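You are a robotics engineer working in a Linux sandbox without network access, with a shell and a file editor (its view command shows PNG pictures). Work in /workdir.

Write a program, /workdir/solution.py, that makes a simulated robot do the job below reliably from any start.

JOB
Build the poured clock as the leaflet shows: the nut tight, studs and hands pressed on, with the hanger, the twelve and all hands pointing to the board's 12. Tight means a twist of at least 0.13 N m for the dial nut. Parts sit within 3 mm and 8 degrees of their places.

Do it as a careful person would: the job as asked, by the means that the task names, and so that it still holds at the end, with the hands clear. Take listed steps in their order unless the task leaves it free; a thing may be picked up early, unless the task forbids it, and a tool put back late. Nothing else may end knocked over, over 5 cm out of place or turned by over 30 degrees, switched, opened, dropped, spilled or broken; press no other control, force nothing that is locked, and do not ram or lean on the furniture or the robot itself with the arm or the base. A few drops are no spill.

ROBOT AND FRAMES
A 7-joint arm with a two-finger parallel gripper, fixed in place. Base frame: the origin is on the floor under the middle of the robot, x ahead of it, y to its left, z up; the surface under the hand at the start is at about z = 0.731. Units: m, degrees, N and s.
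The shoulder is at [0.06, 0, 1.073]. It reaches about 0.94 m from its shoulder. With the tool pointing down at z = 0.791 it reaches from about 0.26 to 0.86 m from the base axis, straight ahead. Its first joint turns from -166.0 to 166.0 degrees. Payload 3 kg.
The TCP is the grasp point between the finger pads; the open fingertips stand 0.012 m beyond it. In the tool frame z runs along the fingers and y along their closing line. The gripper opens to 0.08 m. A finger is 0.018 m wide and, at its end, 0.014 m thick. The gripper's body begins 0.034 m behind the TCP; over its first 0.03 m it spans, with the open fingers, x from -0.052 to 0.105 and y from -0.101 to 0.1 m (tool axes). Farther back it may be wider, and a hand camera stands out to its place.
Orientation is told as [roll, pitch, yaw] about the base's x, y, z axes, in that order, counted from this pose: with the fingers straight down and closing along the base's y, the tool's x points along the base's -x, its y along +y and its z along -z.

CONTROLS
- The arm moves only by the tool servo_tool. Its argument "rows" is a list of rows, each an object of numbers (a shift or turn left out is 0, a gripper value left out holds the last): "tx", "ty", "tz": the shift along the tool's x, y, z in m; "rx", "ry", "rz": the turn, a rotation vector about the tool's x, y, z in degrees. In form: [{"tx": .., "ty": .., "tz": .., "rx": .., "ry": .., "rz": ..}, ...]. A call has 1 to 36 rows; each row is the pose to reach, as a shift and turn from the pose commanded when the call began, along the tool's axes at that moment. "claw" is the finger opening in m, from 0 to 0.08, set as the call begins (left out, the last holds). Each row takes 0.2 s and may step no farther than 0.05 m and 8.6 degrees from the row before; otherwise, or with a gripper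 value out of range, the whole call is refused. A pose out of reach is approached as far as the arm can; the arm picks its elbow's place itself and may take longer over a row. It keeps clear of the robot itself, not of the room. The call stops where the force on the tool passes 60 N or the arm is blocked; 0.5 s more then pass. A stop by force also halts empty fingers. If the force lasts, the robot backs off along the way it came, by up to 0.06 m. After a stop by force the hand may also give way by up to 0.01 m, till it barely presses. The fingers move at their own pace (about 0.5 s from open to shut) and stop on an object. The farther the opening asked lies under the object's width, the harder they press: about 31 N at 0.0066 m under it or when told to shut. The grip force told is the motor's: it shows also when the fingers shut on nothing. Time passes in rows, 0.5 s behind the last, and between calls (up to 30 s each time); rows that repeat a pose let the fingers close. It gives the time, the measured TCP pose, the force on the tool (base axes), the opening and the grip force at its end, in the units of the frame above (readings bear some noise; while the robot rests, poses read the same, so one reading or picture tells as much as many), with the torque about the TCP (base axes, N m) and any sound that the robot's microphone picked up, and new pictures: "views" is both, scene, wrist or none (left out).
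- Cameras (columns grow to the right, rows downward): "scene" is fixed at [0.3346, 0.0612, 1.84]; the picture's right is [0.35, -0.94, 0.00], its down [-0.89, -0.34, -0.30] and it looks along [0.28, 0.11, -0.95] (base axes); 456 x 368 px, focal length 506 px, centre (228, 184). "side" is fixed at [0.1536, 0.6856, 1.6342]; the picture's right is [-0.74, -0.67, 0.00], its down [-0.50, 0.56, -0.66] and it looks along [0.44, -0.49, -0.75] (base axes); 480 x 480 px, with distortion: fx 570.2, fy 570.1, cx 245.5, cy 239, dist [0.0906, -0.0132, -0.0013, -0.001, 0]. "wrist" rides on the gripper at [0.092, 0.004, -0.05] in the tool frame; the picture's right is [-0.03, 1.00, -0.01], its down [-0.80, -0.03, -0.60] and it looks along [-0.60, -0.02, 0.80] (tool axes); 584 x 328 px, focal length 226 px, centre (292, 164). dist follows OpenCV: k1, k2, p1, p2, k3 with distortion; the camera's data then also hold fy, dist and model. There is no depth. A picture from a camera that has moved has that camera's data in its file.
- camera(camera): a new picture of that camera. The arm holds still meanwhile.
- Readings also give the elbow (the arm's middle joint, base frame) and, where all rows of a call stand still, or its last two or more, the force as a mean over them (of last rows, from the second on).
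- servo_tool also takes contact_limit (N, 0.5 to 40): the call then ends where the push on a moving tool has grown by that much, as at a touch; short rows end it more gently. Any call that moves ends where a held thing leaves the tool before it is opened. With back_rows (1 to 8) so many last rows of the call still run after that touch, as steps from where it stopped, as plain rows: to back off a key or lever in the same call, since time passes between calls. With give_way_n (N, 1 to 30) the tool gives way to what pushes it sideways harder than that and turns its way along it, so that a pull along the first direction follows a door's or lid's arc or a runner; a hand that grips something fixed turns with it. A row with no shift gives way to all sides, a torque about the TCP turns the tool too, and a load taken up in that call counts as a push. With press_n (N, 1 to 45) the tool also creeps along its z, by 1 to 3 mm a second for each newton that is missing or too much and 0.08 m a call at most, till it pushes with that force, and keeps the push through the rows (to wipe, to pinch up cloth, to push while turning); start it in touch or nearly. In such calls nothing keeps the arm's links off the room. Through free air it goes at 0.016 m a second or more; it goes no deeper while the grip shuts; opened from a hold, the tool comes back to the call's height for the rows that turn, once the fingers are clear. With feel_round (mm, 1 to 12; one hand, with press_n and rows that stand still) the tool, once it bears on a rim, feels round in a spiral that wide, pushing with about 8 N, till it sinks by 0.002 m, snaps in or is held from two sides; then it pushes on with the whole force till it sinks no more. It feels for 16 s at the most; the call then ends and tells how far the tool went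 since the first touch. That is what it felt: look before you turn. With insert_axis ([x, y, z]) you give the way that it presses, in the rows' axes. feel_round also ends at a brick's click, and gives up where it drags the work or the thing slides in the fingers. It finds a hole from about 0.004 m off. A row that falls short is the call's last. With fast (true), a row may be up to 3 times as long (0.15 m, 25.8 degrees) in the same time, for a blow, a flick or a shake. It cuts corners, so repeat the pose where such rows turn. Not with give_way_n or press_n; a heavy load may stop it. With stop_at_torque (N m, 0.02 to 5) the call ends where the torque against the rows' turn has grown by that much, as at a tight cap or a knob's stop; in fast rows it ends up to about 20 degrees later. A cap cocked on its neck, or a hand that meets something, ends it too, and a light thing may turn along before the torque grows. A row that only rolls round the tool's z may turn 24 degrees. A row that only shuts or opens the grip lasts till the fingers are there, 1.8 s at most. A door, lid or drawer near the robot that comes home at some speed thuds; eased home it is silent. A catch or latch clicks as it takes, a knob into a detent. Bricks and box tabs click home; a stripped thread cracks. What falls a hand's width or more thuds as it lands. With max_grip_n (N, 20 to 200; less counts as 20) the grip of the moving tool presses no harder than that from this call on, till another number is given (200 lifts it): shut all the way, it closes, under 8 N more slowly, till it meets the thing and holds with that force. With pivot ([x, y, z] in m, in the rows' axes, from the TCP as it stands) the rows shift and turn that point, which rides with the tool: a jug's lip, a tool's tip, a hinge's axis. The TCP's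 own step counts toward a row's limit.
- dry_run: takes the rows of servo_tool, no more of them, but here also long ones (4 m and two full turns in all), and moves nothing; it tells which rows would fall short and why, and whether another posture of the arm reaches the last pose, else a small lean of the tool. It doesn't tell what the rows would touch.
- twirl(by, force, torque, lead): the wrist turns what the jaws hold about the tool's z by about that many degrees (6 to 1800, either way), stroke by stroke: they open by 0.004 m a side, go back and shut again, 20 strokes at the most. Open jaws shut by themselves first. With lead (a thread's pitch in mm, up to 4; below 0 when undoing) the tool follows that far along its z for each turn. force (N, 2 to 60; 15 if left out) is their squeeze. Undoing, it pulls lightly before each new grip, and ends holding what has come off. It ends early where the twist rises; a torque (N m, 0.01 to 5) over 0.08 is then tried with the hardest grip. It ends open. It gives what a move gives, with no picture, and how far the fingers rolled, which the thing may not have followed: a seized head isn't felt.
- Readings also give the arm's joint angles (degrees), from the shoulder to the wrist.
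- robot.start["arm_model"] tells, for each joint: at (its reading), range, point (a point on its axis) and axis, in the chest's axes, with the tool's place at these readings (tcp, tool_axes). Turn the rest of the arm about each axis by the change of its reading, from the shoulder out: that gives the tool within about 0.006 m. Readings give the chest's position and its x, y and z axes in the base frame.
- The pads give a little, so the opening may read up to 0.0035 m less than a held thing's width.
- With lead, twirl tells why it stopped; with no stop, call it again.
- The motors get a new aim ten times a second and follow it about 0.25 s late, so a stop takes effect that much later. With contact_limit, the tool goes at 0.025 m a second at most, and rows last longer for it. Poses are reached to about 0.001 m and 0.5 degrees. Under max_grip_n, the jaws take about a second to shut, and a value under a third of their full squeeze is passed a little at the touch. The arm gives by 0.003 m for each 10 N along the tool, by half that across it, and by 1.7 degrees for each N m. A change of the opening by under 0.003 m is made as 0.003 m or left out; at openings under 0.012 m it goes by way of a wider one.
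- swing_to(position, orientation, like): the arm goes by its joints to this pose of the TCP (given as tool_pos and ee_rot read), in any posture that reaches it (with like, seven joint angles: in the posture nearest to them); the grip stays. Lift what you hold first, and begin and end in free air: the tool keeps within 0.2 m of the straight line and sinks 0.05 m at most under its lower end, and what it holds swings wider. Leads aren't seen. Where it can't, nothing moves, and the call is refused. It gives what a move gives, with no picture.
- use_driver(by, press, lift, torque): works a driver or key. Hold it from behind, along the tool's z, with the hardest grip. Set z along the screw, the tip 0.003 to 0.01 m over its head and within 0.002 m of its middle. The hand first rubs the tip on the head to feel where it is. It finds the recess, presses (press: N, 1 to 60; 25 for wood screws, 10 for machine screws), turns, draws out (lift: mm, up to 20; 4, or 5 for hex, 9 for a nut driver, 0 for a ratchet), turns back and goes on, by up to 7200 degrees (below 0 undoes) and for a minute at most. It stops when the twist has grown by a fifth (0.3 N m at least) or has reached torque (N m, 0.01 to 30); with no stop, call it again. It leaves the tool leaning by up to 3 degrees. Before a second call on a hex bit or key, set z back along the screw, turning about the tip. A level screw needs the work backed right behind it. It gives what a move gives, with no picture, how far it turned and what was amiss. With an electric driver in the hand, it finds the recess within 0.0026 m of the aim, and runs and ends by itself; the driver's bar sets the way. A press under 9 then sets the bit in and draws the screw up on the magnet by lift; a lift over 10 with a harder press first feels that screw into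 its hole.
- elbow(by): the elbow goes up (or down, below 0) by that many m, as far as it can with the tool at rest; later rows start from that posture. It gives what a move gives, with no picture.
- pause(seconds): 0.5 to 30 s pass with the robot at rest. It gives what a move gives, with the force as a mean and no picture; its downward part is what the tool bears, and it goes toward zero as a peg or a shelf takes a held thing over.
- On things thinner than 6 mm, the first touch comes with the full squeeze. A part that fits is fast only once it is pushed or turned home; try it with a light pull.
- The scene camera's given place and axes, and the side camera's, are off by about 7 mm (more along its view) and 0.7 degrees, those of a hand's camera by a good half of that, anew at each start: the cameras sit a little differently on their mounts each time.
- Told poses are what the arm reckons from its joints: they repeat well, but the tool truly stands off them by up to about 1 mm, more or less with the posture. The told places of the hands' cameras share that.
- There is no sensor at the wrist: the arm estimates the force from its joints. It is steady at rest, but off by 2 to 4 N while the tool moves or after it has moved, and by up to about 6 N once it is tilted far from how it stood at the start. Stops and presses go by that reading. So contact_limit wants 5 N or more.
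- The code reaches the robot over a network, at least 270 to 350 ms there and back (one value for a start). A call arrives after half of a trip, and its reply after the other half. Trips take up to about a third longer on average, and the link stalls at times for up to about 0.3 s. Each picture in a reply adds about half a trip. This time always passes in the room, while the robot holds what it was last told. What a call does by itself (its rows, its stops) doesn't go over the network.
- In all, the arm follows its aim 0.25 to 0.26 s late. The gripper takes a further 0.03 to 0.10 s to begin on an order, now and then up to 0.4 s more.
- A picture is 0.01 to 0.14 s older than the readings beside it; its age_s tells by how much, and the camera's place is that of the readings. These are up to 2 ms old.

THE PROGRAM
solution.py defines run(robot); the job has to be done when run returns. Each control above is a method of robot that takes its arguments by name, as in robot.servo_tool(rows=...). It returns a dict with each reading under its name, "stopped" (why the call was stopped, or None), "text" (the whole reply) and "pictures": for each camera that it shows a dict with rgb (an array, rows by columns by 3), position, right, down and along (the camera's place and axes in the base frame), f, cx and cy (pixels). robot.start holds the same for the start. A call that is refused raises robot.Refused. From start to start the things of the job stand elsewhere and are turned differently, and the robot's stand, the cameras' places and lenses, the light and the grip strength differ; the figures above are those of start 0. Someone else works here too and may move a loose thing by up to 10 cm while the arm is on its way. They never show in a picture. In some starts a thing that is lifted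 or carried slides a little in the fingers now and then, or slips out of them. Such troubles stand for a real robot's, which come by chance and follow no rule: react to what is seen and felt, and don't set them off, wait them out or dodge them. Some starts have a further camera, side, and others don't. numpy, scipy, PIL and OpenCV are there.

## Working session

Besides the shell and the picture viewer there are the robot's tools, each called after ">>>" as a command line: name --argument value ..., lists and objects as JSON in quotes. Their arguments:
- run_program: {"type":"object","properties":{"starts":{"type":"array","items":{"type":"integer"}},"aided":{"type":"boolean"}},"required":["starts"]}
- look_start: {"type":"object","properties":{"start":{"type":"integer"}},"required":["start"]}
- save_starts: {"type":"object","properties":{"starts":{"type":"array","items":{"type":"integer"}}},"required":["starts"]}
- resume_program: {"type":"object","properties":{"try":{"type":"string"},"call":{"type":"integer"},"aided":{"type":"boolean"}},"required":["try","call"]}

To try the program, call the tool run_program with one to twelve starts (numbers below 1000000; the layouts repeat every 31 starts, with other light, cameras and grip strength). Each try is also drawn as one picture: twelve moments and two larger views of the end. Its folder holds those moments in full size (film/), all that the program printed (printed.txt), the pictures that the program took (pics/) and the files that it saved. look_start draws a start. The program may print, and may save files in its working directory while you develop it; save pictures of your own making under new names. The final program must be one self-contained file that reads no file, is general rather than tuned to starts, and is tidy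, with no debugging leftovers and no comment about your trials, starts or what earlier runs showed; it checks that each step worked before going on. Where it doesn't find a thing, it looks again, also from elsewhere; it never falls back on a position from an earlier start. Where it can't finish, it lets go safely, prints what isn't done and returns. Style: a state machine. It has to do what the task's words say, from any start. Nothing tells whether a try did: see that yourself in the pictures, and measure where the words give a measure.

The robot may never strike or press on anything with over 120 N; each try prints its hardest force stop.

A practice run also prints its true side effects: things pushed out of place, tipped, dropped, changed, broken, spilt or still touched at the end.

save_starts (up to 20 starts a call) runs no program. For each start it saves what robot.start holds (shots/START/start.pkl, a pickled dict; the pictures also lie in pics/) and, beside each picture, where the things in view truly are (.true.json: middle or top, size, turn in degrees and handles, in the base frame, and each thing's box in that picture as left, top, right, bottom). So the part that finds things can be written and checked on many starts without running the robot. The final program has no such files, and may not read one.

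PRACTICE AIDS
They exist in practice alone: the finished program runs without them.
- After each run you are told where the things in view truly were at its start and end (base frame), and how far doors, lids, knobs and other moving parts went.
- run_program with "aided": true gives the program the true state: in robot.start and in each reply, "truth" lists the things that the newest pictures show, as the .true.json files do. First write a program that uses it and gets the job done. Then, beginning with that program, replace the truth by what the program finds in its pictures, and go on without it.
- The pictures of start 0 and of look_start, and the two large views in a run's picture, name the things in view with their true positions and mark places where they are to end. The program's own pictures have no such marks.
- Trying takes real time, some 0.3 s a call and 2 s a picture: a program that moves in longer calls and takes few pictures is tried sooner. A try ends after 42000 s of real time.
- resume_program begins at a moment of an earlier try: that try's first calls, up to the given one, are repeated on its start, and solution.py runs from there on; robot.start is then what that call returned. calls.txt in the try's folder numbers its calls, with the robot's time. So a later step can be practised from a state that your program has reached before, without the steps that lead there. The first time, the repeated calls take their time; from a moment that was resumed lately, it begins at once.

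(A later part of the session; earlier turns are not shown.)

```bash
cd /workdir && ls -la . src dev && wc -l src/*.py dev/*.py && cat src/10_geometry.py src/20_kit.py
```

```text
.:
total 84
drwxr-xr-x 10 agent agent  4096 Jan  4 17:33 .
drwxr-xr-x 22 root  root   4096 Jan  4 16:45 ..
drwxr-xr-x  2 agent agent  4096 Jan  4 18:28 __pycache__
drwxr-xr-x  2 agent agent  4096 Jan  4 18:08 dev
drwxr-xr-x  2 agent agent  4096 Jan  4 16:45 pics
drwxr-xr-x 22 agent agent  4096 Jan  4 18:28 runs
drwxr-xr-x 53 agent agent  4096 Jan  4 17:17 shots
-rw-r--r--  1 agent agent 44187 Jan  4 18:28 solution.py
drwxr-xr-x  2 agent agent  4096 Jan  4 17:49 src
drwxr-xr-x  3 agent agent  4096 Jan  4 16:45 start0
drwxr-xr-x  2 agent agent  4096 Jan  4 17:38 v

dev:
total 160
drwxr-xr-x  2 agent agent 4096 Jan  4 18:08 .
drwxr-xr-x 10 agent agent 4096 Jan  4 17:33 ..
-rw-r--r--  1 agent agent 2023 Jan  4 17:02 base0.py
-rw-r--r--  1 agent agent 1145 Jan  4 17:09 cal4.pkl
-rw-r--r--  1 agent agent 1328 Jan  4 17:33 e1.py
-rw-r--r--  1 agent agent  641 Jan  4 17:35 e2.py
-rw-r--r--  1 agent agent 2289 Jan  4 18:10 e3.py
-rw-r--r--  1 agent agent 4444 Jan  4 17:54 e3a.py
-rw-r--r--  1 agent agent 7075 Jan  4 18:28 e4.py
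-rw-r--r--  1 agent agent 3102 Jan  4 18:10 e5.py
-rw-r--r--  1 agent agent  971 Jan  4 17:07 fit1.py
-rw-r--r--  1 agent agent 1306 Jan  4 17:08 fit2.py
-rw-r--r--  1 agent agent 1149 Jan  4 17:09 fit3.py
-rw-r--r--  1 agent agent  877 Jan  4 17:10 fit4.py
-rw-r--r--  1 agent agent 3475 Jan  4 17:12 fit5.py
-rw-r--r--  1 agent agent 4154 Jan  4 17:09 geo.py
-rwxr-xr-x  1 agent agent  370 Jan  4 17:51 lg.sh
-rw-r--r--  1 agent agent  833 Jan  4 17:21 lib.py
-rw-r--r--  1 agent agent 2084 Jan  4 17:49 linkage.py
-rwxr-xr-x  1 agent agent  135 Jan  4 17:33 mk.sh
-rw-r--r--  1 agent agent  826 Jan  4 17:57 mkstate.py
-rw-r--r--  1 agent agent  608 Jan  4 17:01 mont.py
-rw-r--r--  1 agent agent  649 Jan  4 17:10 ortho.py
-rw-r--r--  1 agent agent 2261 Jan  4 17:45 rec.py
-rw-r--r--  1 agent agent 1111 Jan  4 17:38 replay.py
-rw-r--r--  1 agent agent  619 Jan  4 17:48 show.py
-rw-r--r--  1 agent agent 3874 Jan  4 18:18 state.py
-rw-r--r--  1 agent agent  267 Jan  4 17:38 t1.py
-rw-r--r--  1 agent agent 1245 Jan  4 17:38 t2.py
-rw-r--r--  1 agent agent 1368 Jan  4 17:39 t3.py
-rw-r--r--  1 agent agent  900 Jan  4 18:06 t4.py
-rw-r--r--  1 agent agent  707 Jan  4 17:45 t5.py
-rw-r--r--  1 agent agent 1238 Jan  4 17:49 t6.py
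-rw-r--r--  1 agent agent  242 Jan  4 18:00 t7.py
-rw-r--r--  1 agent agent  378 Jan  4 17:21 t_board.py
-rw-r--r--  1 agent agent 1415 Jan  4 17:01 tab.py
-rw-r--r--  1 agent agent 1304 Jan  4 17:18 truth.py

src:
total 60
drwxr-xr-x  2 agent agent 4096 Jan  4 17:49 .
drwxr-xr-x 10 agent agent 4096 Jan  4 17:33 ..
-rw-r--r--  1 agent agent 4598 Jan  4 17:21 10_geometry.py
-rw-r--r--  1 agent agent 6000 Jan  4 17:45 20_kit.py
-rw-r--r--  1 agent agent 9900 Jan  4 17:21 30_vision.py
-rw-r--r--  1 agent agent 4617 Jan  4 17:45 40_arm.py
-rw-r--r--  1 agent agent 2521 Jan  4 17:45 45_room.py
-rw-r--r--  1 agent agent 3138 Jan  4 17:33 50_calibrate.py
-rw-r--r--  1 agent agent 3298 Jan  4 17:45 60_bench.py
-rw-r--r--  1 agent agent  779 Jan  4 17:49 70_face.py
  146 src/10_geometry.py
  131 src/20_kit.py
  186 src/30_vision.py
   99 src/40_arm.py
   53 src/45_room.py
   64 src/50_calibrate.py
   66 src/60_bench.py
   18 src/70_face.py
   37 dev/base0.py
   19 dev/e1.py
   14 dev/e2.py
   43 dev/e3.py
   80 dev/e3a.py
   64 dev/e4.py
   60 dev/e5.py
   19 dev/fit1.py
   29 dev/fit2.py
   23 dev/fit3.py
   15 dev/fit4.py
   45 dev/fit5.py
   70 dev/geo.py
   12 dev/lib.py
   41 dev/linkage.py
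   15 dev/mkstate.py
   12 dev/mont.py
   10 dev/ortho.py
   42 dev/rec.py
   26 dev/replay.py
   12 dev/show.py
    8 dev/state.py
    6 dev/t1.py
   18 dev/t2.py
   20 dev/t3.py
   13 dev/t4.py
    9 dev/t5.py
   19 dev/t6.py
    5 dev/t7.py
    8 dev/t_board.py
   29 dev/tab.py
   24 dev/truth.py
 1610 total
"""Builds the poured clock on its work board, in the order of the leaflet.

A state machine (see STATES at the end) finds the board, calibrates the hand camera and
then takes each part through find, grip, carry, fit and check. Lengths are in mm and
angles in degrees. The kit's measures are those of its drawing; the size of the kit on
the table is measured and applied as one factor.
"""
from dataclasses import dataclass

import cv2
import numpy as np
from scipy.spatial.transform import Rotation

UP = np.array([0.0, 0.0, 1.0])
FINGERS_DOWN = np.diag([-1.0, 1.0, -1.0])


class Trouble(Exception):
    """A step cannot be completed."""


# ---------------------------------------------------------------- geometry

def turn(vector):
    return Rotation.from_rotvec(vector, degrees=True).as_matrix()


def turn_z(angle):
    c, s = np.cos(np.radians(angle)), np.sin(np.radians(angle))
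    return np.array([[c, -s, 0.0], [s, c, 0.0], [0.0, 0.0, 1.0]])


def turn_vector(matrix):
    return Rotation.from_matrix(matrix).as_rotvec(degrees=True)


def wrap(angle):
    return (angle + 180.0) % 360.0 - 180.0


def bearing(vector):
    return float(np.degrees(np.arctan2(vector[1], vector[0])))


def length(vector):
    return float(np.linalg.norm(vector))


class Pose:
    """A rigid placement: axes R and origin p."""

    def __init__(self, p=(0, 0, 0), R=None):
        self.p = np.array(p, float)
        self.R = np.eye(3) if R is None else R

    def __matmul__(self, other):
        return Pose(self(other.p), self.R @ other.R)

    def __call__(self, points):
        return np.asarray(points, float) @ self.R.T + self.p

    def inverse(self):
        return Pose(-self.R.T @ self.p, self.R.T)

    def shifted(self, shift):
        return Pose(self.p + shift, self.R)

    def raised(self, height):
        return self.shifted(UP * height)

    def nudged(self, change):
        """Shifted by change[:3] and turned by change[3:6], along its own axes."""
        return self @ Pose(change[:3], turn(change[3:6]))

    @property
    def yaw(self):
        return bearing(self.R[:, 0])

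    @property
    def tilt(self):
        return float(np.degrees(np.arccos(np.clip(self.R[2, 2], -1, 1))))


def tool_axes(heading, lean=0.0):
    """Fingers down, the camera looking along heading; lean swings the fingers that way."""
    return turn_z(heading) @ turn([0, -lean, 0]) @ FINGERS_DOWN


class Board:
    """The work board: origin under the shaft, x towards its 12, drawing measures times size."""

    def __init__(self, pose, size):
        self.pose, self.size = pose, size

    def at(self, x, y, z):
        return self.pose(np.array([x, y, z]) * self.size)

    def place(self, x, y, z, yaw=0.0):
        return Pose(self.at(x, y, z), self.pose.R @ turn_z(yaw))

    def local(self, points):
        return self.pose.inverse()(points) / self.size

    def tool(self, x, y, z, heading=0.0, lean=0.0):
        return Pose(self.at(x, y, z), tool_axes(self.pose.yaw + heading, lean))


# Outlines are arrays of samples: a point and the edge's direction there.

def line(a, b, count):
    a, b = np.array(a, float), np.array(b, float)
    along = (np.arange(count)[:, None] + 0.7) / (count + 0.4)
    return np.c_[a + (b - a) * along, np.tile((b - a) / length(b - a), (count, 1))]


def chain(corners, z, spacing):
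    return np.vstack([line([*a, z], [*b, z], max(2, round(length(np.subtract(a, b)) / spacing)))
                      for a, b in zip(corners, corners[1:])])


def rectangle(x0, x1, y0, y1, z, spacing):
    return chain([(x0, y0), (x1, y0), (x1, y1), (x0, y1), (x0, y0)], z, spacing)


def arc(centre, radius, count, middle=0.0, span=360.0):
    angle = np.radians(middle + span * ((np.arange(count) + 0.5) / count - 0.5))
    c, s, zero = np.cos(angle), np.sin(angle), np.zeros(count)
    return np.c_[np.array(centre) + radius * np.c_[c, s, zero], -s, c, zero]


def flanks(centre, radius, z0, z1, eye, count):
    """The two sides of an upright cylinder as seen from eye."""
    to_eye = eye[:2] - centre
    spread = np.degrees(np.arccos(min(1.0, radius / max(length(to_eye), 1e-6))))
    feet = [centre + radius * turn_z(bearing(to_eye) + side * spread)[:2, 0] for side in (1, -1)]
    return np.vstack([line([*foot, z0], [*foot, z1], count) for foot in feet])


def placed(outline, pose, size=1.0):
    return np.c_[pose(outline[:, :3] * size), outline[:, 3:] @ pose.R.T]


def seen_from(view, shape, pose, size):
    """The edges of shape, standing at pose, that the view's camera sees."""
    return placed(shape(pose.inverse()(view.camera.p) / size), pose, size)


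# ---------------------------------------------------------------- the kit's drawing

TABLE_Z, MOVEMENT_TOP, POST_TOP, SHAFT_TIP = -16.0, 66.4, 70.4, 104.0
POSTS = [np.array([x, y]) for x in (52.0, -52.0) for y in (52.0, -52.0)]
STAND, STAND_RADIUS, STAND_TOP = np.array([31.0, -270.0]), 36.0, 55.8
FACE_RADIUS, FACE_THICKNESS, STUD_CIRCLE, TWELVE_LABEL = 90.0, 6.0, 71.0, 46.0
FACE_TOP = POST_TOP + FACE_THICKNESS


def nest_shape(eye):
    edges = [chain([(35, 35), (-35, 35), (-35, -35), (35, -35)], 58.8, 7),
             chain([(25.1, 0), (14, 5.2), (14, -5.2), (25.1, 0)], MOVEMENT_TOP, 2.5)]
    for post in POSTS:
        edges += [arc([*post, POST_TOP], 5.9, 16), flanks(post, 5.9, 30, 70, eye, 5)]
    return np.vstack(edges)


def board_shape(eye):
    return np.vstack([rectangle(-190, 150, -430, 430, 0, 16), rectangle(-146, -124, -340, -160, 12, 7),
                      rectangle(-28, 28, -28, 28, MOVEMENT_TOP, 6),
                      *[arc([*post, POST_TOP], 6, 6) for post in POSTS]])


def ring_shape(radius, bore, height):
    def shape(eye):
        near = bearing(eye)
        edges = [arc([0, 0, height], radius, 22, near + 180, 180), arc([0, 0, 0], radius, 22, near, 180),
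                 arc([0, 0, height], bore, 10, near, 180)]
        if height > 4:
            edges += [flanks(np.zeros(2), radius, 0, height, eye, 3),
                      arc([0, 0, height], bore, 10, near + 180, 180)]
        return np.vstack(edges)
    return shape


def stud_shape(eye):
    near = bearing(eye)
    return np.vstack([arc([0, 0, 10.8], 4.8, 8, near + 180, 110), arc([0, 0, 0], 6, 12, near, 180),
                      arc([0, 0, 9.6], 6, 2, near + 105, 30), arc([0, 0, 9.6], 6, 2, near - 105, 30),
                      flanks(np.zeros(2), 6, 0, 9.6, eye, 5)])


def hanger_shape(eye):
    edges = [rectangle(-12, 31, -12, 12, 1.5, 2.5), arc([0, 0, 1.5], 4.5, 16)]
    tab = chain([(31, 12), (50, 12), (50, -12), (31, -12)], -14, 3)
    through = tab[:, :3] + (eye - tab[:, :3]) * (15.5 / max(eye[2] + 14, 16))
    hidden = (through[:, 0] < 32) & (np.abs(through[:, 1]) < 13)
    tab[hidden, :3] = np.nan
    return np.vstack(edges + [tab])


def hand_shape(hub, hub_top, half_width, tip, bore):
    def shape(eye):
        blade = 2.7
        tail = blade * np.clip(0.5 + (eye[0] + 18) / 20, 0, 1)
        edges = [arc([0, 0, hub_top], hub, 26, bearing(eye) + 180, 220),
                 chain([(hub + 4, half_width), (tip - 10, half_width), (tip, 0),
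                        (tip - 10, -half_width), (hub + 4, -half_width)], blade, 2.5),
                 line([-18, half_width, tail], [-18, -half_width, tail], 5)]
        edges += [line([-hub - 2, y, blade], [-18, y, blade], 4) for y in (half_width, -half_width)]
        if bore:
            edges.append(arc([0, 0, hub_top], bore, 14))
        return np.vstack(edges)
    return shape


def face_shape(eye):
    near, top = bearing(eye), FACE_THICKNESS
    outside = length(eye[:2]) > FACE_RADIUS
    label = arc([0, 0, 0], 1, 30) * [15.1, 18.2, 0, 15.1 / 17, 18.2 / 17, 0] + [TWELVE_LABEL, 0, top, 0, 0, 0]
    span = 2 * np.degrees(np.arccos(FACE_RADIUS / length(eye[:2]))) if outside else 0.0
    rim = arc([0, 0, top], FACE_RADIUS - 0.2, 60, near)
    rim[np.abs(np.linspace(-177, 177, 60)) < span / 2, 2] = 0
    rings = [arc(turn_z(hour * 30) @ [STUD_CIRCLE, 0, top], 6.1, 12) for hour in (0, 3, 6, 9)]
    return np.vstack([rim, label, *rings])


def finger_shape(opening):
    """The edges of both pads that face the hand camera, in the tool's frame."""
    edges = []
    for side in (1, -1):
        inner, seam, outer = (side * (opening / 2 + y) for y in (1.5, 9.4, 14.35))
        edges += [line([8.7, inner, 10], [8.7, seam, 10], 8), line([8.7, seam, 10], [8.7, seam, -5.5], 12),
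                  line([8.7, outer, 10], [8.7, outer, -5.5], 8), line([-8.4, inner, -5.5], [-8.4, seam, -5.5], 8)]
    return np.vstack(edges)


@dataclass
class Kind:
    """A kind of part. Its frame has the origin under its hole, x the way it points."""
    name: str
    shape: object
    colour: str
    patches: list       # points of its top that show its colour
    rests: list         # (x, y) of the board's rests for it
    rest_z: float
    height: float
    width: float        # between the jaws
    grip: tuple         # (x, z) of the fingertips when it is gripped
    pointed: bool = False


def round_patches(radius, z):
    return list(arc([0, 0, z], radius, 10)[:, :3])


def blade_patches(tip):
    return [(x, 0, 2.7) for x in (-15, -12, *np.linspace(14, tip - 8, 8))]


PEGS = [(-20, 160), (-20, 220), (-95, 160)]
HAND_RESTS = [(-112, 280), (18, 280), (-52, 350)]
HANGER = Kind("hanger", hanger_shape, "steel", [(x, y, 1.5) for x in (-8, 8, 17, 26) for y in (-8, 8)],
              [(72, 160)], 26.3, 1.5, 24, (10, -2), True)
RUBBER = Kind("rubber washer", ring_shape(12, 4.5, 2.4), "black", round_patches(8.5, 2.4),
              PEGS, 16, 2.4, 24, (0, -2))
FACE = Kind("face", face_shape, "teal", round_patches(80, 6) + round_patches(22, 6),
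            [tuple(STAND)], STAND_TOP, FACE_THICKNESS, FACE_THICKNESS, (0, 0), True)
BRASS = Kind("brass washer", ring_shape(10, 4.5, 1.6), "brass", round_patches(7.5, 1.6),
             PEGS[1:] + PEGS[:1], 16, 1.6, 20, (0, -2))
NUT = Kind("dial nut", ring_shape(9, 4.5, 6.4), "brass", round_patches(7, 6.4),
           PEGS[::-1], 12, 6.4, 18, (0, 0.5))
STUD = Kind("stud", stud_shape, "brass", round_patches(3, 10.8),
            [(-135, -179.5 - 47 * i) for i in range(4)], 12, 10.8, 12, (0, 2.5))
HOUR = Kind("hour hand", hand_shape(7.7, 6.2, 5, 46, 4.1), "white", blade_patches(46),
            HAND_RESTS, 14.1, 6.2, 16, (0, 0.8), True)
MINUTE = Kind("minute hand", hand_shape(6.8, 6.2, 4, 74, 3.3), "white", blade_patches(74),
              HAND_RESTS[1:] + HAND_RESTS[:1], 14.1, 6.2, 14, (0, 0.8), True)
SECOND = Kind("second hand", hand_shape(5.5, 8.2, 2, 77.5, 0), "red", blade_patches(78),
              HAND_RESTS[::-1], 14.1, 9, 11, (0, 0.8), True)
```

```bash
cd /workdir && cat src/30_vision.py src/40_arm.py
```

```text
# ---------------------------------------------------------------- seeing

class View:
    """A picture with its camera. For the hand camera, tool is where the tool stood."""

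    def __init__(self, picture):
        axes = np.c_[picture["right"], picture["down"], picture["along"]]
        self.told = Pose(np.array(picture["position"]) * 1000, Rotation.from_matrix(axes).as_matrix())
        self.camera = self.told
        self.focal = np.array([picture["f"], picture.get("fy", picture["f"])])
        self.centre = np.array([picture["cx"], picture["cy"]]) - 0.5
        self.distortion = picture.get("dist")
        self.rgb = cv2.GaussianBlur(np.asarray(picture["rgb"], np.float32), (0, 0), 0.7)
        self.vivid = 2 * self.rgb - self.rgb.mean(2, keepdims=True)
        self.open = np.zeros(self.rgb.shape[:2], np.float32)
        self.open[3:-3, 3:-3] = 1
        self.grey = np.ones(3, np.float32)
        self.tool, self.opening = None, None

    def project(self, points):
        local = (points - self.camera.p) @ self.camera.R
        flat = local[..., :2] / np.maximum(local[..., 2:], 1e-3)
        if self.distortion is not None:
            k1, k2, p1, p2, k3 = self.distortion
            x, y = np.clip(flat[..., 0], -1, 1), np.clip(flat[..., 1], -1, 1)
            r2 = x * x + y * y
            gain = 1 + r2 * (k1 + r2 * (k2 + r2 * k3))
            flat = flat * gain[..., None] + np.stack([2 * p1 * x * y + p2 * (r2 + 2 * x * x),
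                                                      2 * p2 * x * y + p1 * (r2 + 2 * y * y)], -1)
        return np.clip(np.nan_to_num(flat * self.focal + self.centre, nan=-3000), -3000, 3000)

    def hide(self, corners):
        """Leaves out of all measuring what a convex body with these corners covers."""
        hull = cv2.convexHull(np.round(self.project(corners)).astype(np.int32))
        cv2.fillConvexPoly(self.open, hull, 0)


def sample(image, pixels, method=cv2.INTER_LINEAR):
    grid = np.atleast_3d(pixels).reshape(len(pixels), -1, 2).astype(np.float32)
    values = cv2.remap(image, grid, None, method, borderMode=cv2.BORDER_REPLICATE)
    return values.reshape(pixels.shape[:-1] + image.shape[2:])


def ramp(value, low, high):
    return np.clip((value - low) / (high - low), 0, 1)


def colour_map(view, colour):
    """How well each pixel has the named colour (0 to 1), judged against the board's grey."""
    level = np.log((view.rgb + 4) / view.grey)
    red, blue = level[..., 0] - level[..., 1], level[..., 2] - level[..., 1]
    if colour == "red":
        return ramp(red, 0.45, 0.75)
    if colour == "teal":
        return ramp(-red, 0.1, 0.35)
    if colour == "brass":
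        return ramp(-blue - 0.6 * np.maximum(red, 0), 0.15, 0.4)
    brightness = view.rgb.mean(2)
    small = cv2.resize(brightness, None, fx=0.25, fy=0.25, interpolation=cv2.INTER_AREA)
    around = cv2.resize(cv2.medianBlur(small.astype(np.uint8), 27), brightness.shape[::-1])
    contrast = np.log((brightness + 4) / (around.astype(np.float32) + 4))
    plain = ramp(-np.hypot(red, blue), -0.4, -0.2)
    if colour == "black":
        return plain * ramp(-contrast, 0.15, 0.45)
    if colour == "white":
        return plain * ramp(contrast, 0.0, 0.25)
    return plain


def edge_grain(view, pixels):
    """Edge directions over a grid of pixels, as doubled angles of length up to 1."""
    image = cv2.GaussianBlur(sample(view.vivid, pixels), (0, 0), 0.8)
    slope = cv2.Sobel(image, -1, 0, 1, scale=0.125) + 1j * cv2.Sobel(image, -1, 1, 0, scale=0.125)
    floor = (1.0 + 0.018 * image.mean(2)) ** 2 * 3
    return ((slope ** 2).sum(2) / ((np.abs(slope) ** 2).sum(2) + floor)).astype(np.complex64)


def search(views, shape, frame, size, reach, step, yaws, colour=None, patches=()):
    """Slides and turns shape over the plane of frame; gives (score, pose) of the best places."""
    half = np.ceil(np.broadcast_to(reach, 2) / step).astype(int)
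    rows, columns = 2 * half + 1
    scores = np.zeros((len(yaws), rows, columns), np.float32)
    counts = np.zeros((rows, columns), np.float32)
    patches = np.reshape(patches, (-1, 3)) * size
    margin = int(np.nanmax(np.linalg.norm(shape(UP * 500)[:, :2], axis=1)) * size / step) + 3
    axes = [np.arange(-n - margin, n + margin + 1) * step for n in half]
    plane = np.stack(np.meshgrid(*axes, [0.0], indexing="ij"), -1)[:, :, 0]

    def window(layer, point):
        i, j = np.round(point[:2] / step).astype(int) + margin
        return layer[i:i + rows, j:j + columns]

    for view in views:
        eye, grains = frame.inverse()(view.camera.p) / size, {}
        pixels = view.project(frame(plane + UP * (patches[0, 2] if colour else 0)))
        visible = sample(view.open, pixels)
        counts += window(visible, np.zeros(2))
        tint = (sample(colour_map(view, colour), pixels) - 0.6) * visible if colour else None
        for score, yaw in zip(scores, yaws):
            outline = placed(shape(turn_z(-yaw) @ eye), Pose(R=turn_z(yaw)), size)
            outline = outline[np.isfinite(outline[:, 0]) & (np.abs(outline[:, 5]) < 0.5)]
            for point in outline:
                z = round(point[2], 1)
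                if z not in grains:
                    pixels = view.project(frame(plane + UP * z))
                    grain = edge_grain(view, pixels) * sample(view.open, pixels)
                    grains[z] = grain.real.copy(), grain.imag.copy()
                normal = -complex(point[3], point[4]) ** 2 / len(outline)
                score += normal.real * window(grains[z][0], point) + normal.imag * window(grains[z][1], point)
            for point in patches @ turn_z(yaw).T:
                score += window(tint, point) * (0.5 / len(patches))
    best, which = scores.max(0) / np.maximum(counts, 1), scores.argmax(0)
    found = []
    for _ in range(4):
        i, j = np.unravel_index(best.argmax(), best.shape)
        spot = Pose([(i - half[0]) * step, (j - half[1]) * step, 0], turn_z(yaws[which[i, j]]))
        found.append((float(best[i, j]), frame @ spot))
        best[max(i - 5, 0):i + 6, max(j - 5, 0):j + 6] = -1
    return found


def nearest_edges(view, outline, reach):
    """For each sample, the picture's edge across it: its pixel, its normal and a weight."""
    pixels = view.project(outline[:, :3])
    along = view.project(outline[:, :3] + 0.05 * outline[:, 3:]) - pixels
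    along /= np.linalg.norm(along, axis=1, keepdims=True) + 1e-9
    normal = along[:, ::-1] * [-1, 1]
    steps = np.arange(-reach - 1, reach + 1.01, 0.5)
    across = pixels[:, None] + normal[:, None] * steps[None, :, None]
    profile = sum(sample(view.vivid, across + k * along[:, None], cv2.INTER_CUBIC) for k in (-1, 0, 1)) / 3
    slope = np.linalg.norm(profile[:, 2:] - profile[:, :-2], axis=2)
    before, here, after, steps = slope[:, :-2], slope[:, 1:-1], slope[:, 2:], steps[2:-2]
    merit = here * ((here >= before) & (here >= after)) * np.exp(-0.5 * (steps / reach) ** 2)
    pick = np.arange(len(pixels)), merit.argmax(1)
    bend = np.minimum(before[pick] - 2 * here[pick] + after[pick], -1e-6)
    offset = steps[pick[1]] + np.clip(0.25 * (before[pick] - after[pick]) / bend, -0.25, 0.25)
    visible = sample(view.open, pixels) > 0.99
    weight = visible * (merit[pick] > 4) * np.minimum(here[pick] / 15, 1)
    return pixels + normal * offset[:, None], normal, weight, visible


def fit(model, spread, reaches):
    """Finds the values for which the outlines model(values), as (view, outline) pairs, lie on
    the pictures' edges. spread says how far each value may be from 0. Also gives the share of
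    the visible samples that found their edge."""
    spread = np.array(spread, float)
    free = np.flatnonzero(spread)
    values, prior = np.zeros(len(spread)), (1.0 / spread[free]) ** 2

    def gaps(trial, edges):
        return np.concatenate([((view.project(outline[:, :3]) - found[0]) * found[1]).sum(1)
                               for (view, outline), found in zip(model(trial), edges)])

    for reach in reaches:
        edges = [nearest_edges(view, outline, reach) for view, outline in model(values)]
        gap = gaps(values, edges)
        slopes = np.array([gaps(values + 0.01 * np.eye(len(values))[i], edges) - gap for i in free]).T * 100
        weight = np.concatenate([found[2] for found in edges]) * (np.abs(slopes).max(1) < 50)
        change = np.zeros(len(free))
        for softness in (3, 2, 1.5, 1, 1, 1, 1):
            trust = weight / (1 + ((gap + slopes @ change) / (softness * max(0.35, reach / 5))) ** 2)
            change = -np.linalg.solve(slopes.T @ (slopes * trust[:, None]) + np.diag(prior),
                                      slopes.T @ (trust * gap) + prior * values[free])
        values[free] += change
    on_edge = (np.abs(gaps(values, edges)) < 0.9) & (weight > 0.4)
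    return values, on_edge.sum() / max(sum(found[3].sum() for found in edges), 0.3 * len(on_edge))


def refine(views, shape, pose, size, spread, reaches=(4, 3, 2, 1.5)):
    """The pose near the given one at which shape fits the views best, and how well."""
    change, quality = fit(lambda values: [(view, seen_from(view, shape, pose.nudged(values), size))
                                          for view in views], spread, reaches)
    return pose.nudged(change), quality


def spot_board(view, table_z):
    """The board as a fixed camera sees it, anywhere within the arm's reach, and the match's score."""
    frame = Pose([450, 100, table_z - TABLE_Z])
    rough = search([view], board_shape, frame, 0.96, (550, 850), 12, np.arange(-180, 180, 3.0))
    matches = [(*search([view], board_shape, pose, size, 36, 4, np.arange(-4, 4.1, 0.8))[0], size)
               for _, near in rough[:2] for pose in (near, near.nudged([-40, 0, 0, 0, 0, 180]))
               for size in np.arange(0.88, 1.05, 0.016)]
    score, pose, size = max(matches, key=lambda match: match[0])
    return Board(pose, size), score


# ---------------------------------------------------------------- the arm

FINGERTIP = 12.0
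ROW_KEYS = ("tx", "ty", "tz", "rx", "ry", "rz")


class Arm:
    """Moves the tool and keeps the latest readings. aim is the pose last commanded."""

    def __init__(self, robot):
        self.robot = robot
        self.read(robot.start)
        self.aim = self.pose
        joints = np.array(robot.start["arm_model"]["point"]) * 1000
        self.shoulder = joints[0] + np.array(robot.start["chest position"]) * 1000
        self.span = length(joints[3] - joints[0]) + length(joints[5] - joints[3])
        self.bracket = self.pose.inverse() @ View(robot.start["pictures"]["wrist"]).told
        self.mount_error = Pose()
        self.grey = np.full(3, 128, np.float32)

    def read(self, reply):
        self.reply = reply
        axes = Rotation.from_euler("xyz", reply["ee_rot"], degrees=True).as_matrix() @ FINGERS_DOWN
        self.pose = Pose(np.array(reply["tool_pos"]) * 1000, axes)
        self.force = np.array(reply["force"], float)
        self.opening = reply["opening"] * 1000
        self.stopped = reply["stopped"]

    def look(self):
        return self.mounted(View(self.robot.camera(camera="wrist")["pictures"]["wrist"]), self.opening)

    def mounted(self, view, opening):
        """Gives a hand camera's view its true camera place, and masks the fingers."""
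        view.camera, view.tool = view.told @ self.mount_error, view.told @ self.bracket.inverse()
        view.opening, view.grey = opening, self.grey
        view.open[3:-3, 3:-3] = 1
        for side in (1, -1):
            for section in ([(-1, 11.5), (16, 11.5), (-1, -6.5), (16, -6.5)],
                            [(7, -5), (19, -5), (0, -32), (32, -32)]):
                view.hide(view.tool([(x, side * (opening / 2 + y), z) for x in (-9.5, 9.5) for y, z in section]))
        return view

    def overreach(self, pose):
        """By how much the wrist would lie beyond the stretched arm; below 0 it is in reach."""
        hub = pose.inverse()(self.shoulder) - [0, 0, -207]
        return np.hypot(length(hub[:2]) - 88, hub[2]) - self.span

    def posture(self, pose):
        """The lean of the fingers as a turn vector, and the heading that the wrist can take."""
        axis = np.cross(-UP, pose.R[:, 2])
        lean = axis * np.degrees(np.arctan2(length(axis), -pose.R[2, 2])) / max(length(axis), 1e-9)
        heading = bearing(-(turn(-lean) @ pose.R)[:, 0])
        middle = bearing(pose.p - self.shoulder) + 45
        return lean, middle + wrap(heading - middle)

    def twist(self, pose):
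        """How far the wrist is turned from the middle of its range."""
        return abs(self.posture(pose)[1] - bearing(pose.p - self.shoulder) - 45)

    def between(self, start, goal, pace):
        (lean0, heading0), (lean1, heading1) = self.posture(start), self.posture(goal)
        angle = np.hypot(length(lean1 - lean0), heading1 - heading0)
        count = int(max(length(goal.p - start.p) / pace, angle / 7.0)) + 1
        return [Pose(start.p + (goal.p - start.p) * t,
                     turn(lean0 + (lean1 - lean0) * t) @ tool_axes(heading0 + (heading1 - heading0) * t))
                for t in np.arange(1, count + 1) / count]

    def follow(self, poses, **options):
        """Runs through the poses, one row each; False if the arm was stopped on the way."""
        while poses:
            batch, poses = poses[:21], poses[21:]
            steps = [self.aim.inverse() @ pose for pose in batch]
            rows = [dict(zip(ROW_KEYS, map(float, [*step.p / 1000, *turn_vector(step.R)]))) for step in steps]
            self.read(self.robot.servo_tool(rows=rows, **options))
            if self.stopped or "press_n" in options:
                self.aim = self.pose
                return not self.stopped
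            self.aim = batch[-1]
        return True

    def move(self, *goals, pace=45.0, **options):
        poses = []
        for goal in goals:
            poses += self.between(poses[-1] if poses else self.aim, goal, pace)
        return self.follow(poses, **options)

    def settle(self, goal, tolerance=0.45):
        """Comes down on a goal in free air, in short steps that take out the arm's lag."""
        lag = np.zeros(3)
        for height in (4.0, 2.0, 0.0):
            self.move(goal.raised(height).shifted(-lag), pace=10)
            miss = (self.pose.p - goal.p) * [1, 1, 0]
            if length(miss) > tolerance:
                lag += 0.6 * miss

    def jaws(self, opening, **options):
        self.follow([self.aim], claw=float(np.clip(opening, 0, 80)) / 1000, **options)
```

```bash
cd /workdir && cat src/45_room.py src/50_calibrate.py src/60_bench.py src/70_face.py
```

```text
# ---------------------------------------------------------------- room for the hand

def block(x0, x1, y0, y1, top):
    """An upright solid: middle, half sides, rounding and top, in the board's frame."""
    return (x0 + x1) / 2, (y0 + y1) / 2, (x1 - x0) / 2, (y1 - y0) / 2, 0, top


def pillar(centre, radius, top):
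    return centre[0], centre[1], 0, 0, radius, top


FIXTURES = [block(-900, 900, -1200, 1200, TABLE_Z), block(-190, 150, -430, 430, 0),
            block(-35, 35, -35, 35, 59), block(-28, 28, -28, 28, MOVEMENT_TOP),
            *[pillar(post, 6, POST_TOP) for post in POSTS], pillar(STAND, STAND_RADIUS, STAND_TOP),
            block(-146, -124, -340, -160, 12), block(60, 98, 153, 167, HANGER.rest_z),
            *[pillar(kind.rests[0], 6.5, kind.rest_z) for kind in (RUBBER, BRASS, NUT)],
            *[block(x + side - 4, x + side + 4, y - 13, y + 13, 14) for x, y in HAND_RESTS for side in (-22, 22)]]
SHAFT = pillar((0, 0), 4, SHAFT_TIP)
LEAFLET_FOOT, LEAFLET_SLOPE, LEAFLET_HALF_WIDTH = 160.0, 60.0, 225.0


def gaps_to(solids, points):
    """The distance from each point to the nearest solid, below 0 inside."""
    solids = np.array(solids, float)
    out = np.abs(points[:, None, :2] - solids[:, :2]) - solids[:, 2:4]
    side = np.linalg.norm(np.maximum(out, 0), axis=2) + np.minimum(out.max(2), 0) - solids[:, 4]
    above = points[:, 2:] - solids[:, 5]
    return (np.hypot(np.maximum(side, 0), np.maximum(above, 0)) + np.minimum(np.maximum(side, above), 0)).min(1)


def gaps_to_leaflet(points):
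    slope = np.radians(LEAFLET_SLOPE)
    ahead = (LEAFLET_FOOT - points[:, 0]) * np.sin(slope) + (points[:, 2] - TABLE_Z) * np.cos(slope)
    return np.maximum(ahead, np.abs(points[:, 1]) - LEAFLET_HALF_WIDTH)


def box_points(xs, ys, zs, spacing):
    grid = np.stack(np.meshgrid(*[np.linspace(low, high, int(abs(high - low) / spacing) + 2)
                                  for low, high in (xs, ys, zs)]), -1).reshape(-1, 3)
    return grid[np.isin(grid[:, 0], xs) | np.isin(grid[:, 1], ys) | np.isin(grid[:, 2], zs)]


HAND_BODY = np.vstack([box_points((-32, 32), (-102, 102), (-100, -34), 14),
                       box_points((-52, 105), (-22, 22), (-80, -34), 16),
                       box_points((-45, 45), (-45, 45), (-260, -100), 40)])


def finger_points(opening):
    finger = box_points((-9, 9), (0, 14), (-34, FINGERTIP), 6)
    finger[:, 1] = opening / 2 + finger[:, 1] * np.interp(finger[:, 2], (-34, -5), (2.2, 1))
    return np.vstack([finger, finger * [1, -1, 1]])

# ---------------------------------------------------------------- calibration

def fingers_view(arm, views):
    """The views merged in the tool's frame: the fingers stay sharp and the room blurs away."""
    first, axes = views[0], arm.bracket.R.T
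    return View({"rgb": np.mean([view.rgb for view in views], 0), "position": arm.bracket.p / 1000,
                 "right": axes[0], "down": axes[1], "along": axes[2],
                 "f": first.focal[0], "cx": first.centre[0] + 0.5, "cy": first.centre[1] + 0.5})


def mount_from_fingers(arm, fingers, opening):
    """How far the hand camera sits from its told place, by where it sees the pads."""
    pads = finger_shape(opening)
    plane = Pose([8.7, 0, 0], turn([0, 90, 0]))
    flat = placed(pads, plane.inverse())
    _, seen = max((search([fingers], lambda eye: flat, plane.shifted([depth, 0, 0]), 1, 22, 0.6, [0])[0]
                   for depth in np.arange(-14, 14.1, 1.0)), key=lambda match: match[0])
    return Pose((plane.p - seen.p) @ arm.bracket.R)


def adjust(arm, board, near, far, fingers):
    """Fits the camera's mounting and the board's place and size to all pictures at once."""
    pads, mount = finger_shape(near[0].opening), arm.mount_error

    def unpack(values):
        pose = board.pose.nudged(np.r_[values[6:9], 0, 0, values[9]])
        return mount.nudged(values[:6]), Board(pose, board.size + values[10] / 100)

    def model(values):
        error, trial = unpack(values)
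        for view in [*near, *far, fingers]:
            view.camera = view.told @ error
        return ([(view, seen_from(view, nest_shape, trial.pose, trial.size)) for view in near]
                + [(view, seen_from(view, board_shape, trial.pose, trial.size)) for view in far]
                + [(fingers, pads)] * 2)

    values, quality = fit(model, [3, 3, 3, 1, 1, 1, 5, 5, 5, 2, 4], (5, 4, 3, 2, 1.5))
    arm.mount_error, board = unpack(values)
    for view in near + far:
        arm.mounted(view, view.opening)
    return board, quality


def calibrate_on_board(arm, board):
    """Looks at the board from several sides. Gives the board, the fit's quality and the wide view."""
    arm.move(board.tool(-70, 0, 290), claw=0.07)
    far = [arm.look()]
    near = []
    for x, y, z, heading in ((0, -25, 160, -90), (45, 0, 160, 0), (-45, 0, 150, 0), (0, 25, 160, 90)):
        arm.move(board.tool(x, y, z, heading))
        near.append(arm.look())
    fingers = fingers_view(arm, near + far)
    arm.mount_error = mount_from_fingers(arm, fingers, arm.opening)
    for view in near + far:
        arm.mounted(view, view.opening)
    _, pose = max((search(near, nest_shape, board.pose.raised(height), board.size, 50, 2, [0])[0]
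                   for height in np.arange(-24, 25, 3)), key=lambda match: match[0])
    board, _ = adjust(arm, Board(pose, board.size), near, [], fingers)
    board, quality = adjust(arm, board, near, far, fingers)
    bare = np.array([board.at(x, y, 0) for x in (-170, -140, -110) for y in range(-120, 121, 20)])
    arm.grey = far[0].grey = np.median(sample(far[0].rgb, far[0].project(bare)), 0) + 4
    return board, quality, far[0]



# ---------------------------------------------------------------- working at the board

TRAVEL_Z = 150.0
ALL_YAWS = np.arange(-180, 180, 3.0)


class Bench:
    """The arm at the work board. loose holds a solid for each part whose place is known."""

    def __init__(self, arm, board):
        self.arm, self.board = arm, board
        self.loose = {}

    def room(self, tool, opening, but=None):
        """The room that the hand has to spare at this pose, below 0 if it would touch something."""
        solids = [*FIXTURES, SHAFT, *(solid for name, some in self.loose.items() if name != but for solid in some)]
        fingers = self.board.local(tool(finger_points(opening)))
        spare = min(gaps_to(solids, fingers).min() - 0.3, gaps_to_leaflet(fingers).min())
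        if spare < 0:
            return spare
        body = self.board.local(tool(HAND_BODY))
        return min(spare, gaps_to(solids, body).min() - 5, gaps_to_leaflet(body).min() - 5)

    def allows(self, tool, opening, but=None):
        return self.arm.overreach(tool) < -8 and self.arm.twist(tool) < 160 and self.room(tool, opening, but) >= 0

    def travel(self, goal, **options):
        """Up, across and down to the goal."""
        level = self.board.at(0, 0, TRAVEL_Z)[2]
        corners = [pose.raised(max(level - pose.p[2], 0)) for pose in (self.arm.aim, goal)]
        direct = self.arm.between(self.arm.aim, goal, 12)
        if len(direct) < 10 and all(self.room(pose, self.arm.opening) > 3 for pose in direct):
            corners = []
        return self.arm.move(*corners, goal, **options)

    def viewpoint(self, point, heading, past, height):
        """A pose with the fingers past the point and above it, as near to the heading as can be."""
        for rise in (0, 25, 50, 90):
            for swing in sorted(range(-165, 181, 15), key=abs):
                axes = tool_axes(heading + swing)
                tool = Pose(point - axes[:, 0] * past + UP * (height + rise), axes)
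                if self.allows(tool, 60):
                    return tool
        raise Trouble("there is no place to look from")

    def grasp(self, kind, part, seat):
        """The tool's poses for taking the part and for putting it on its seat."""
        size, best = self.board.size, (np.inf, None, None)
        headings = [part.yaw, part.yaw + 180] if kind.pointed else self.board.pose.yaw + np.arange(-165, 181, 15)
        headings = sorted(headings, key=lambda heading: abs(wrap(heading - self.board.pose.yaw)))
        for lean in sorted(range(-28, 29, 4), key=abs):
            tip = np.array([kind.grip[0], 0, kind.grip[1]]) * size + UP * 7 * abs(np.sin(np.radians(lean)))

            def tool(pose, heading):
                axes = tool_axes(heading, lean)
                return Pose(pose(tip) - axes[:, 2] * FINGERTIP, axes)

            for heading in headings:
                take = tool(part, heading)
                if self.allows(take, kind.width + 12, kind.name):
                    for turned in [heading + seat.yaw - part.yaw] if kind.pointed else headings:
                        if self.allows(tool(seat, turned).raised(5), kind.width + 8, kind.name):
                            return take, tool(seat, turned)
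        raise Trouble(f"the {kind.name} cannot be gripped where it lies")


# ---------------------------------------------------------------- the face

BITE = 21.0


def tipped_face(face, heading, tilt, pivot):
    """The face tipped about a line that lies pivot beyond its middle, seen along the heading."""
    hinge = Pose(face.p + turn_z(heading)[:, 0] * pivot, turn_z(heading))
    return hinge.nudged([0, 0, 0, 0, tilt, 0]) @ hinge.inverse() @ face


def under_rim(face, radius, heading, pitch, opening, side):
    """The tool, pitched down along the heading, with its lower finger under the face's rim."""
    inward = np.cross(turn_z(heading)[:, 1], face.R[:, 2])
    frame = Pose(face.p - inward * radius, turn_z(heading) @ turn([0, pitch, 0]))
    return frame @ Pose([BITE - FINGERTIP, 0, opening / 2], tool_axes(0, 90) @ turn_z(90 * side))
```

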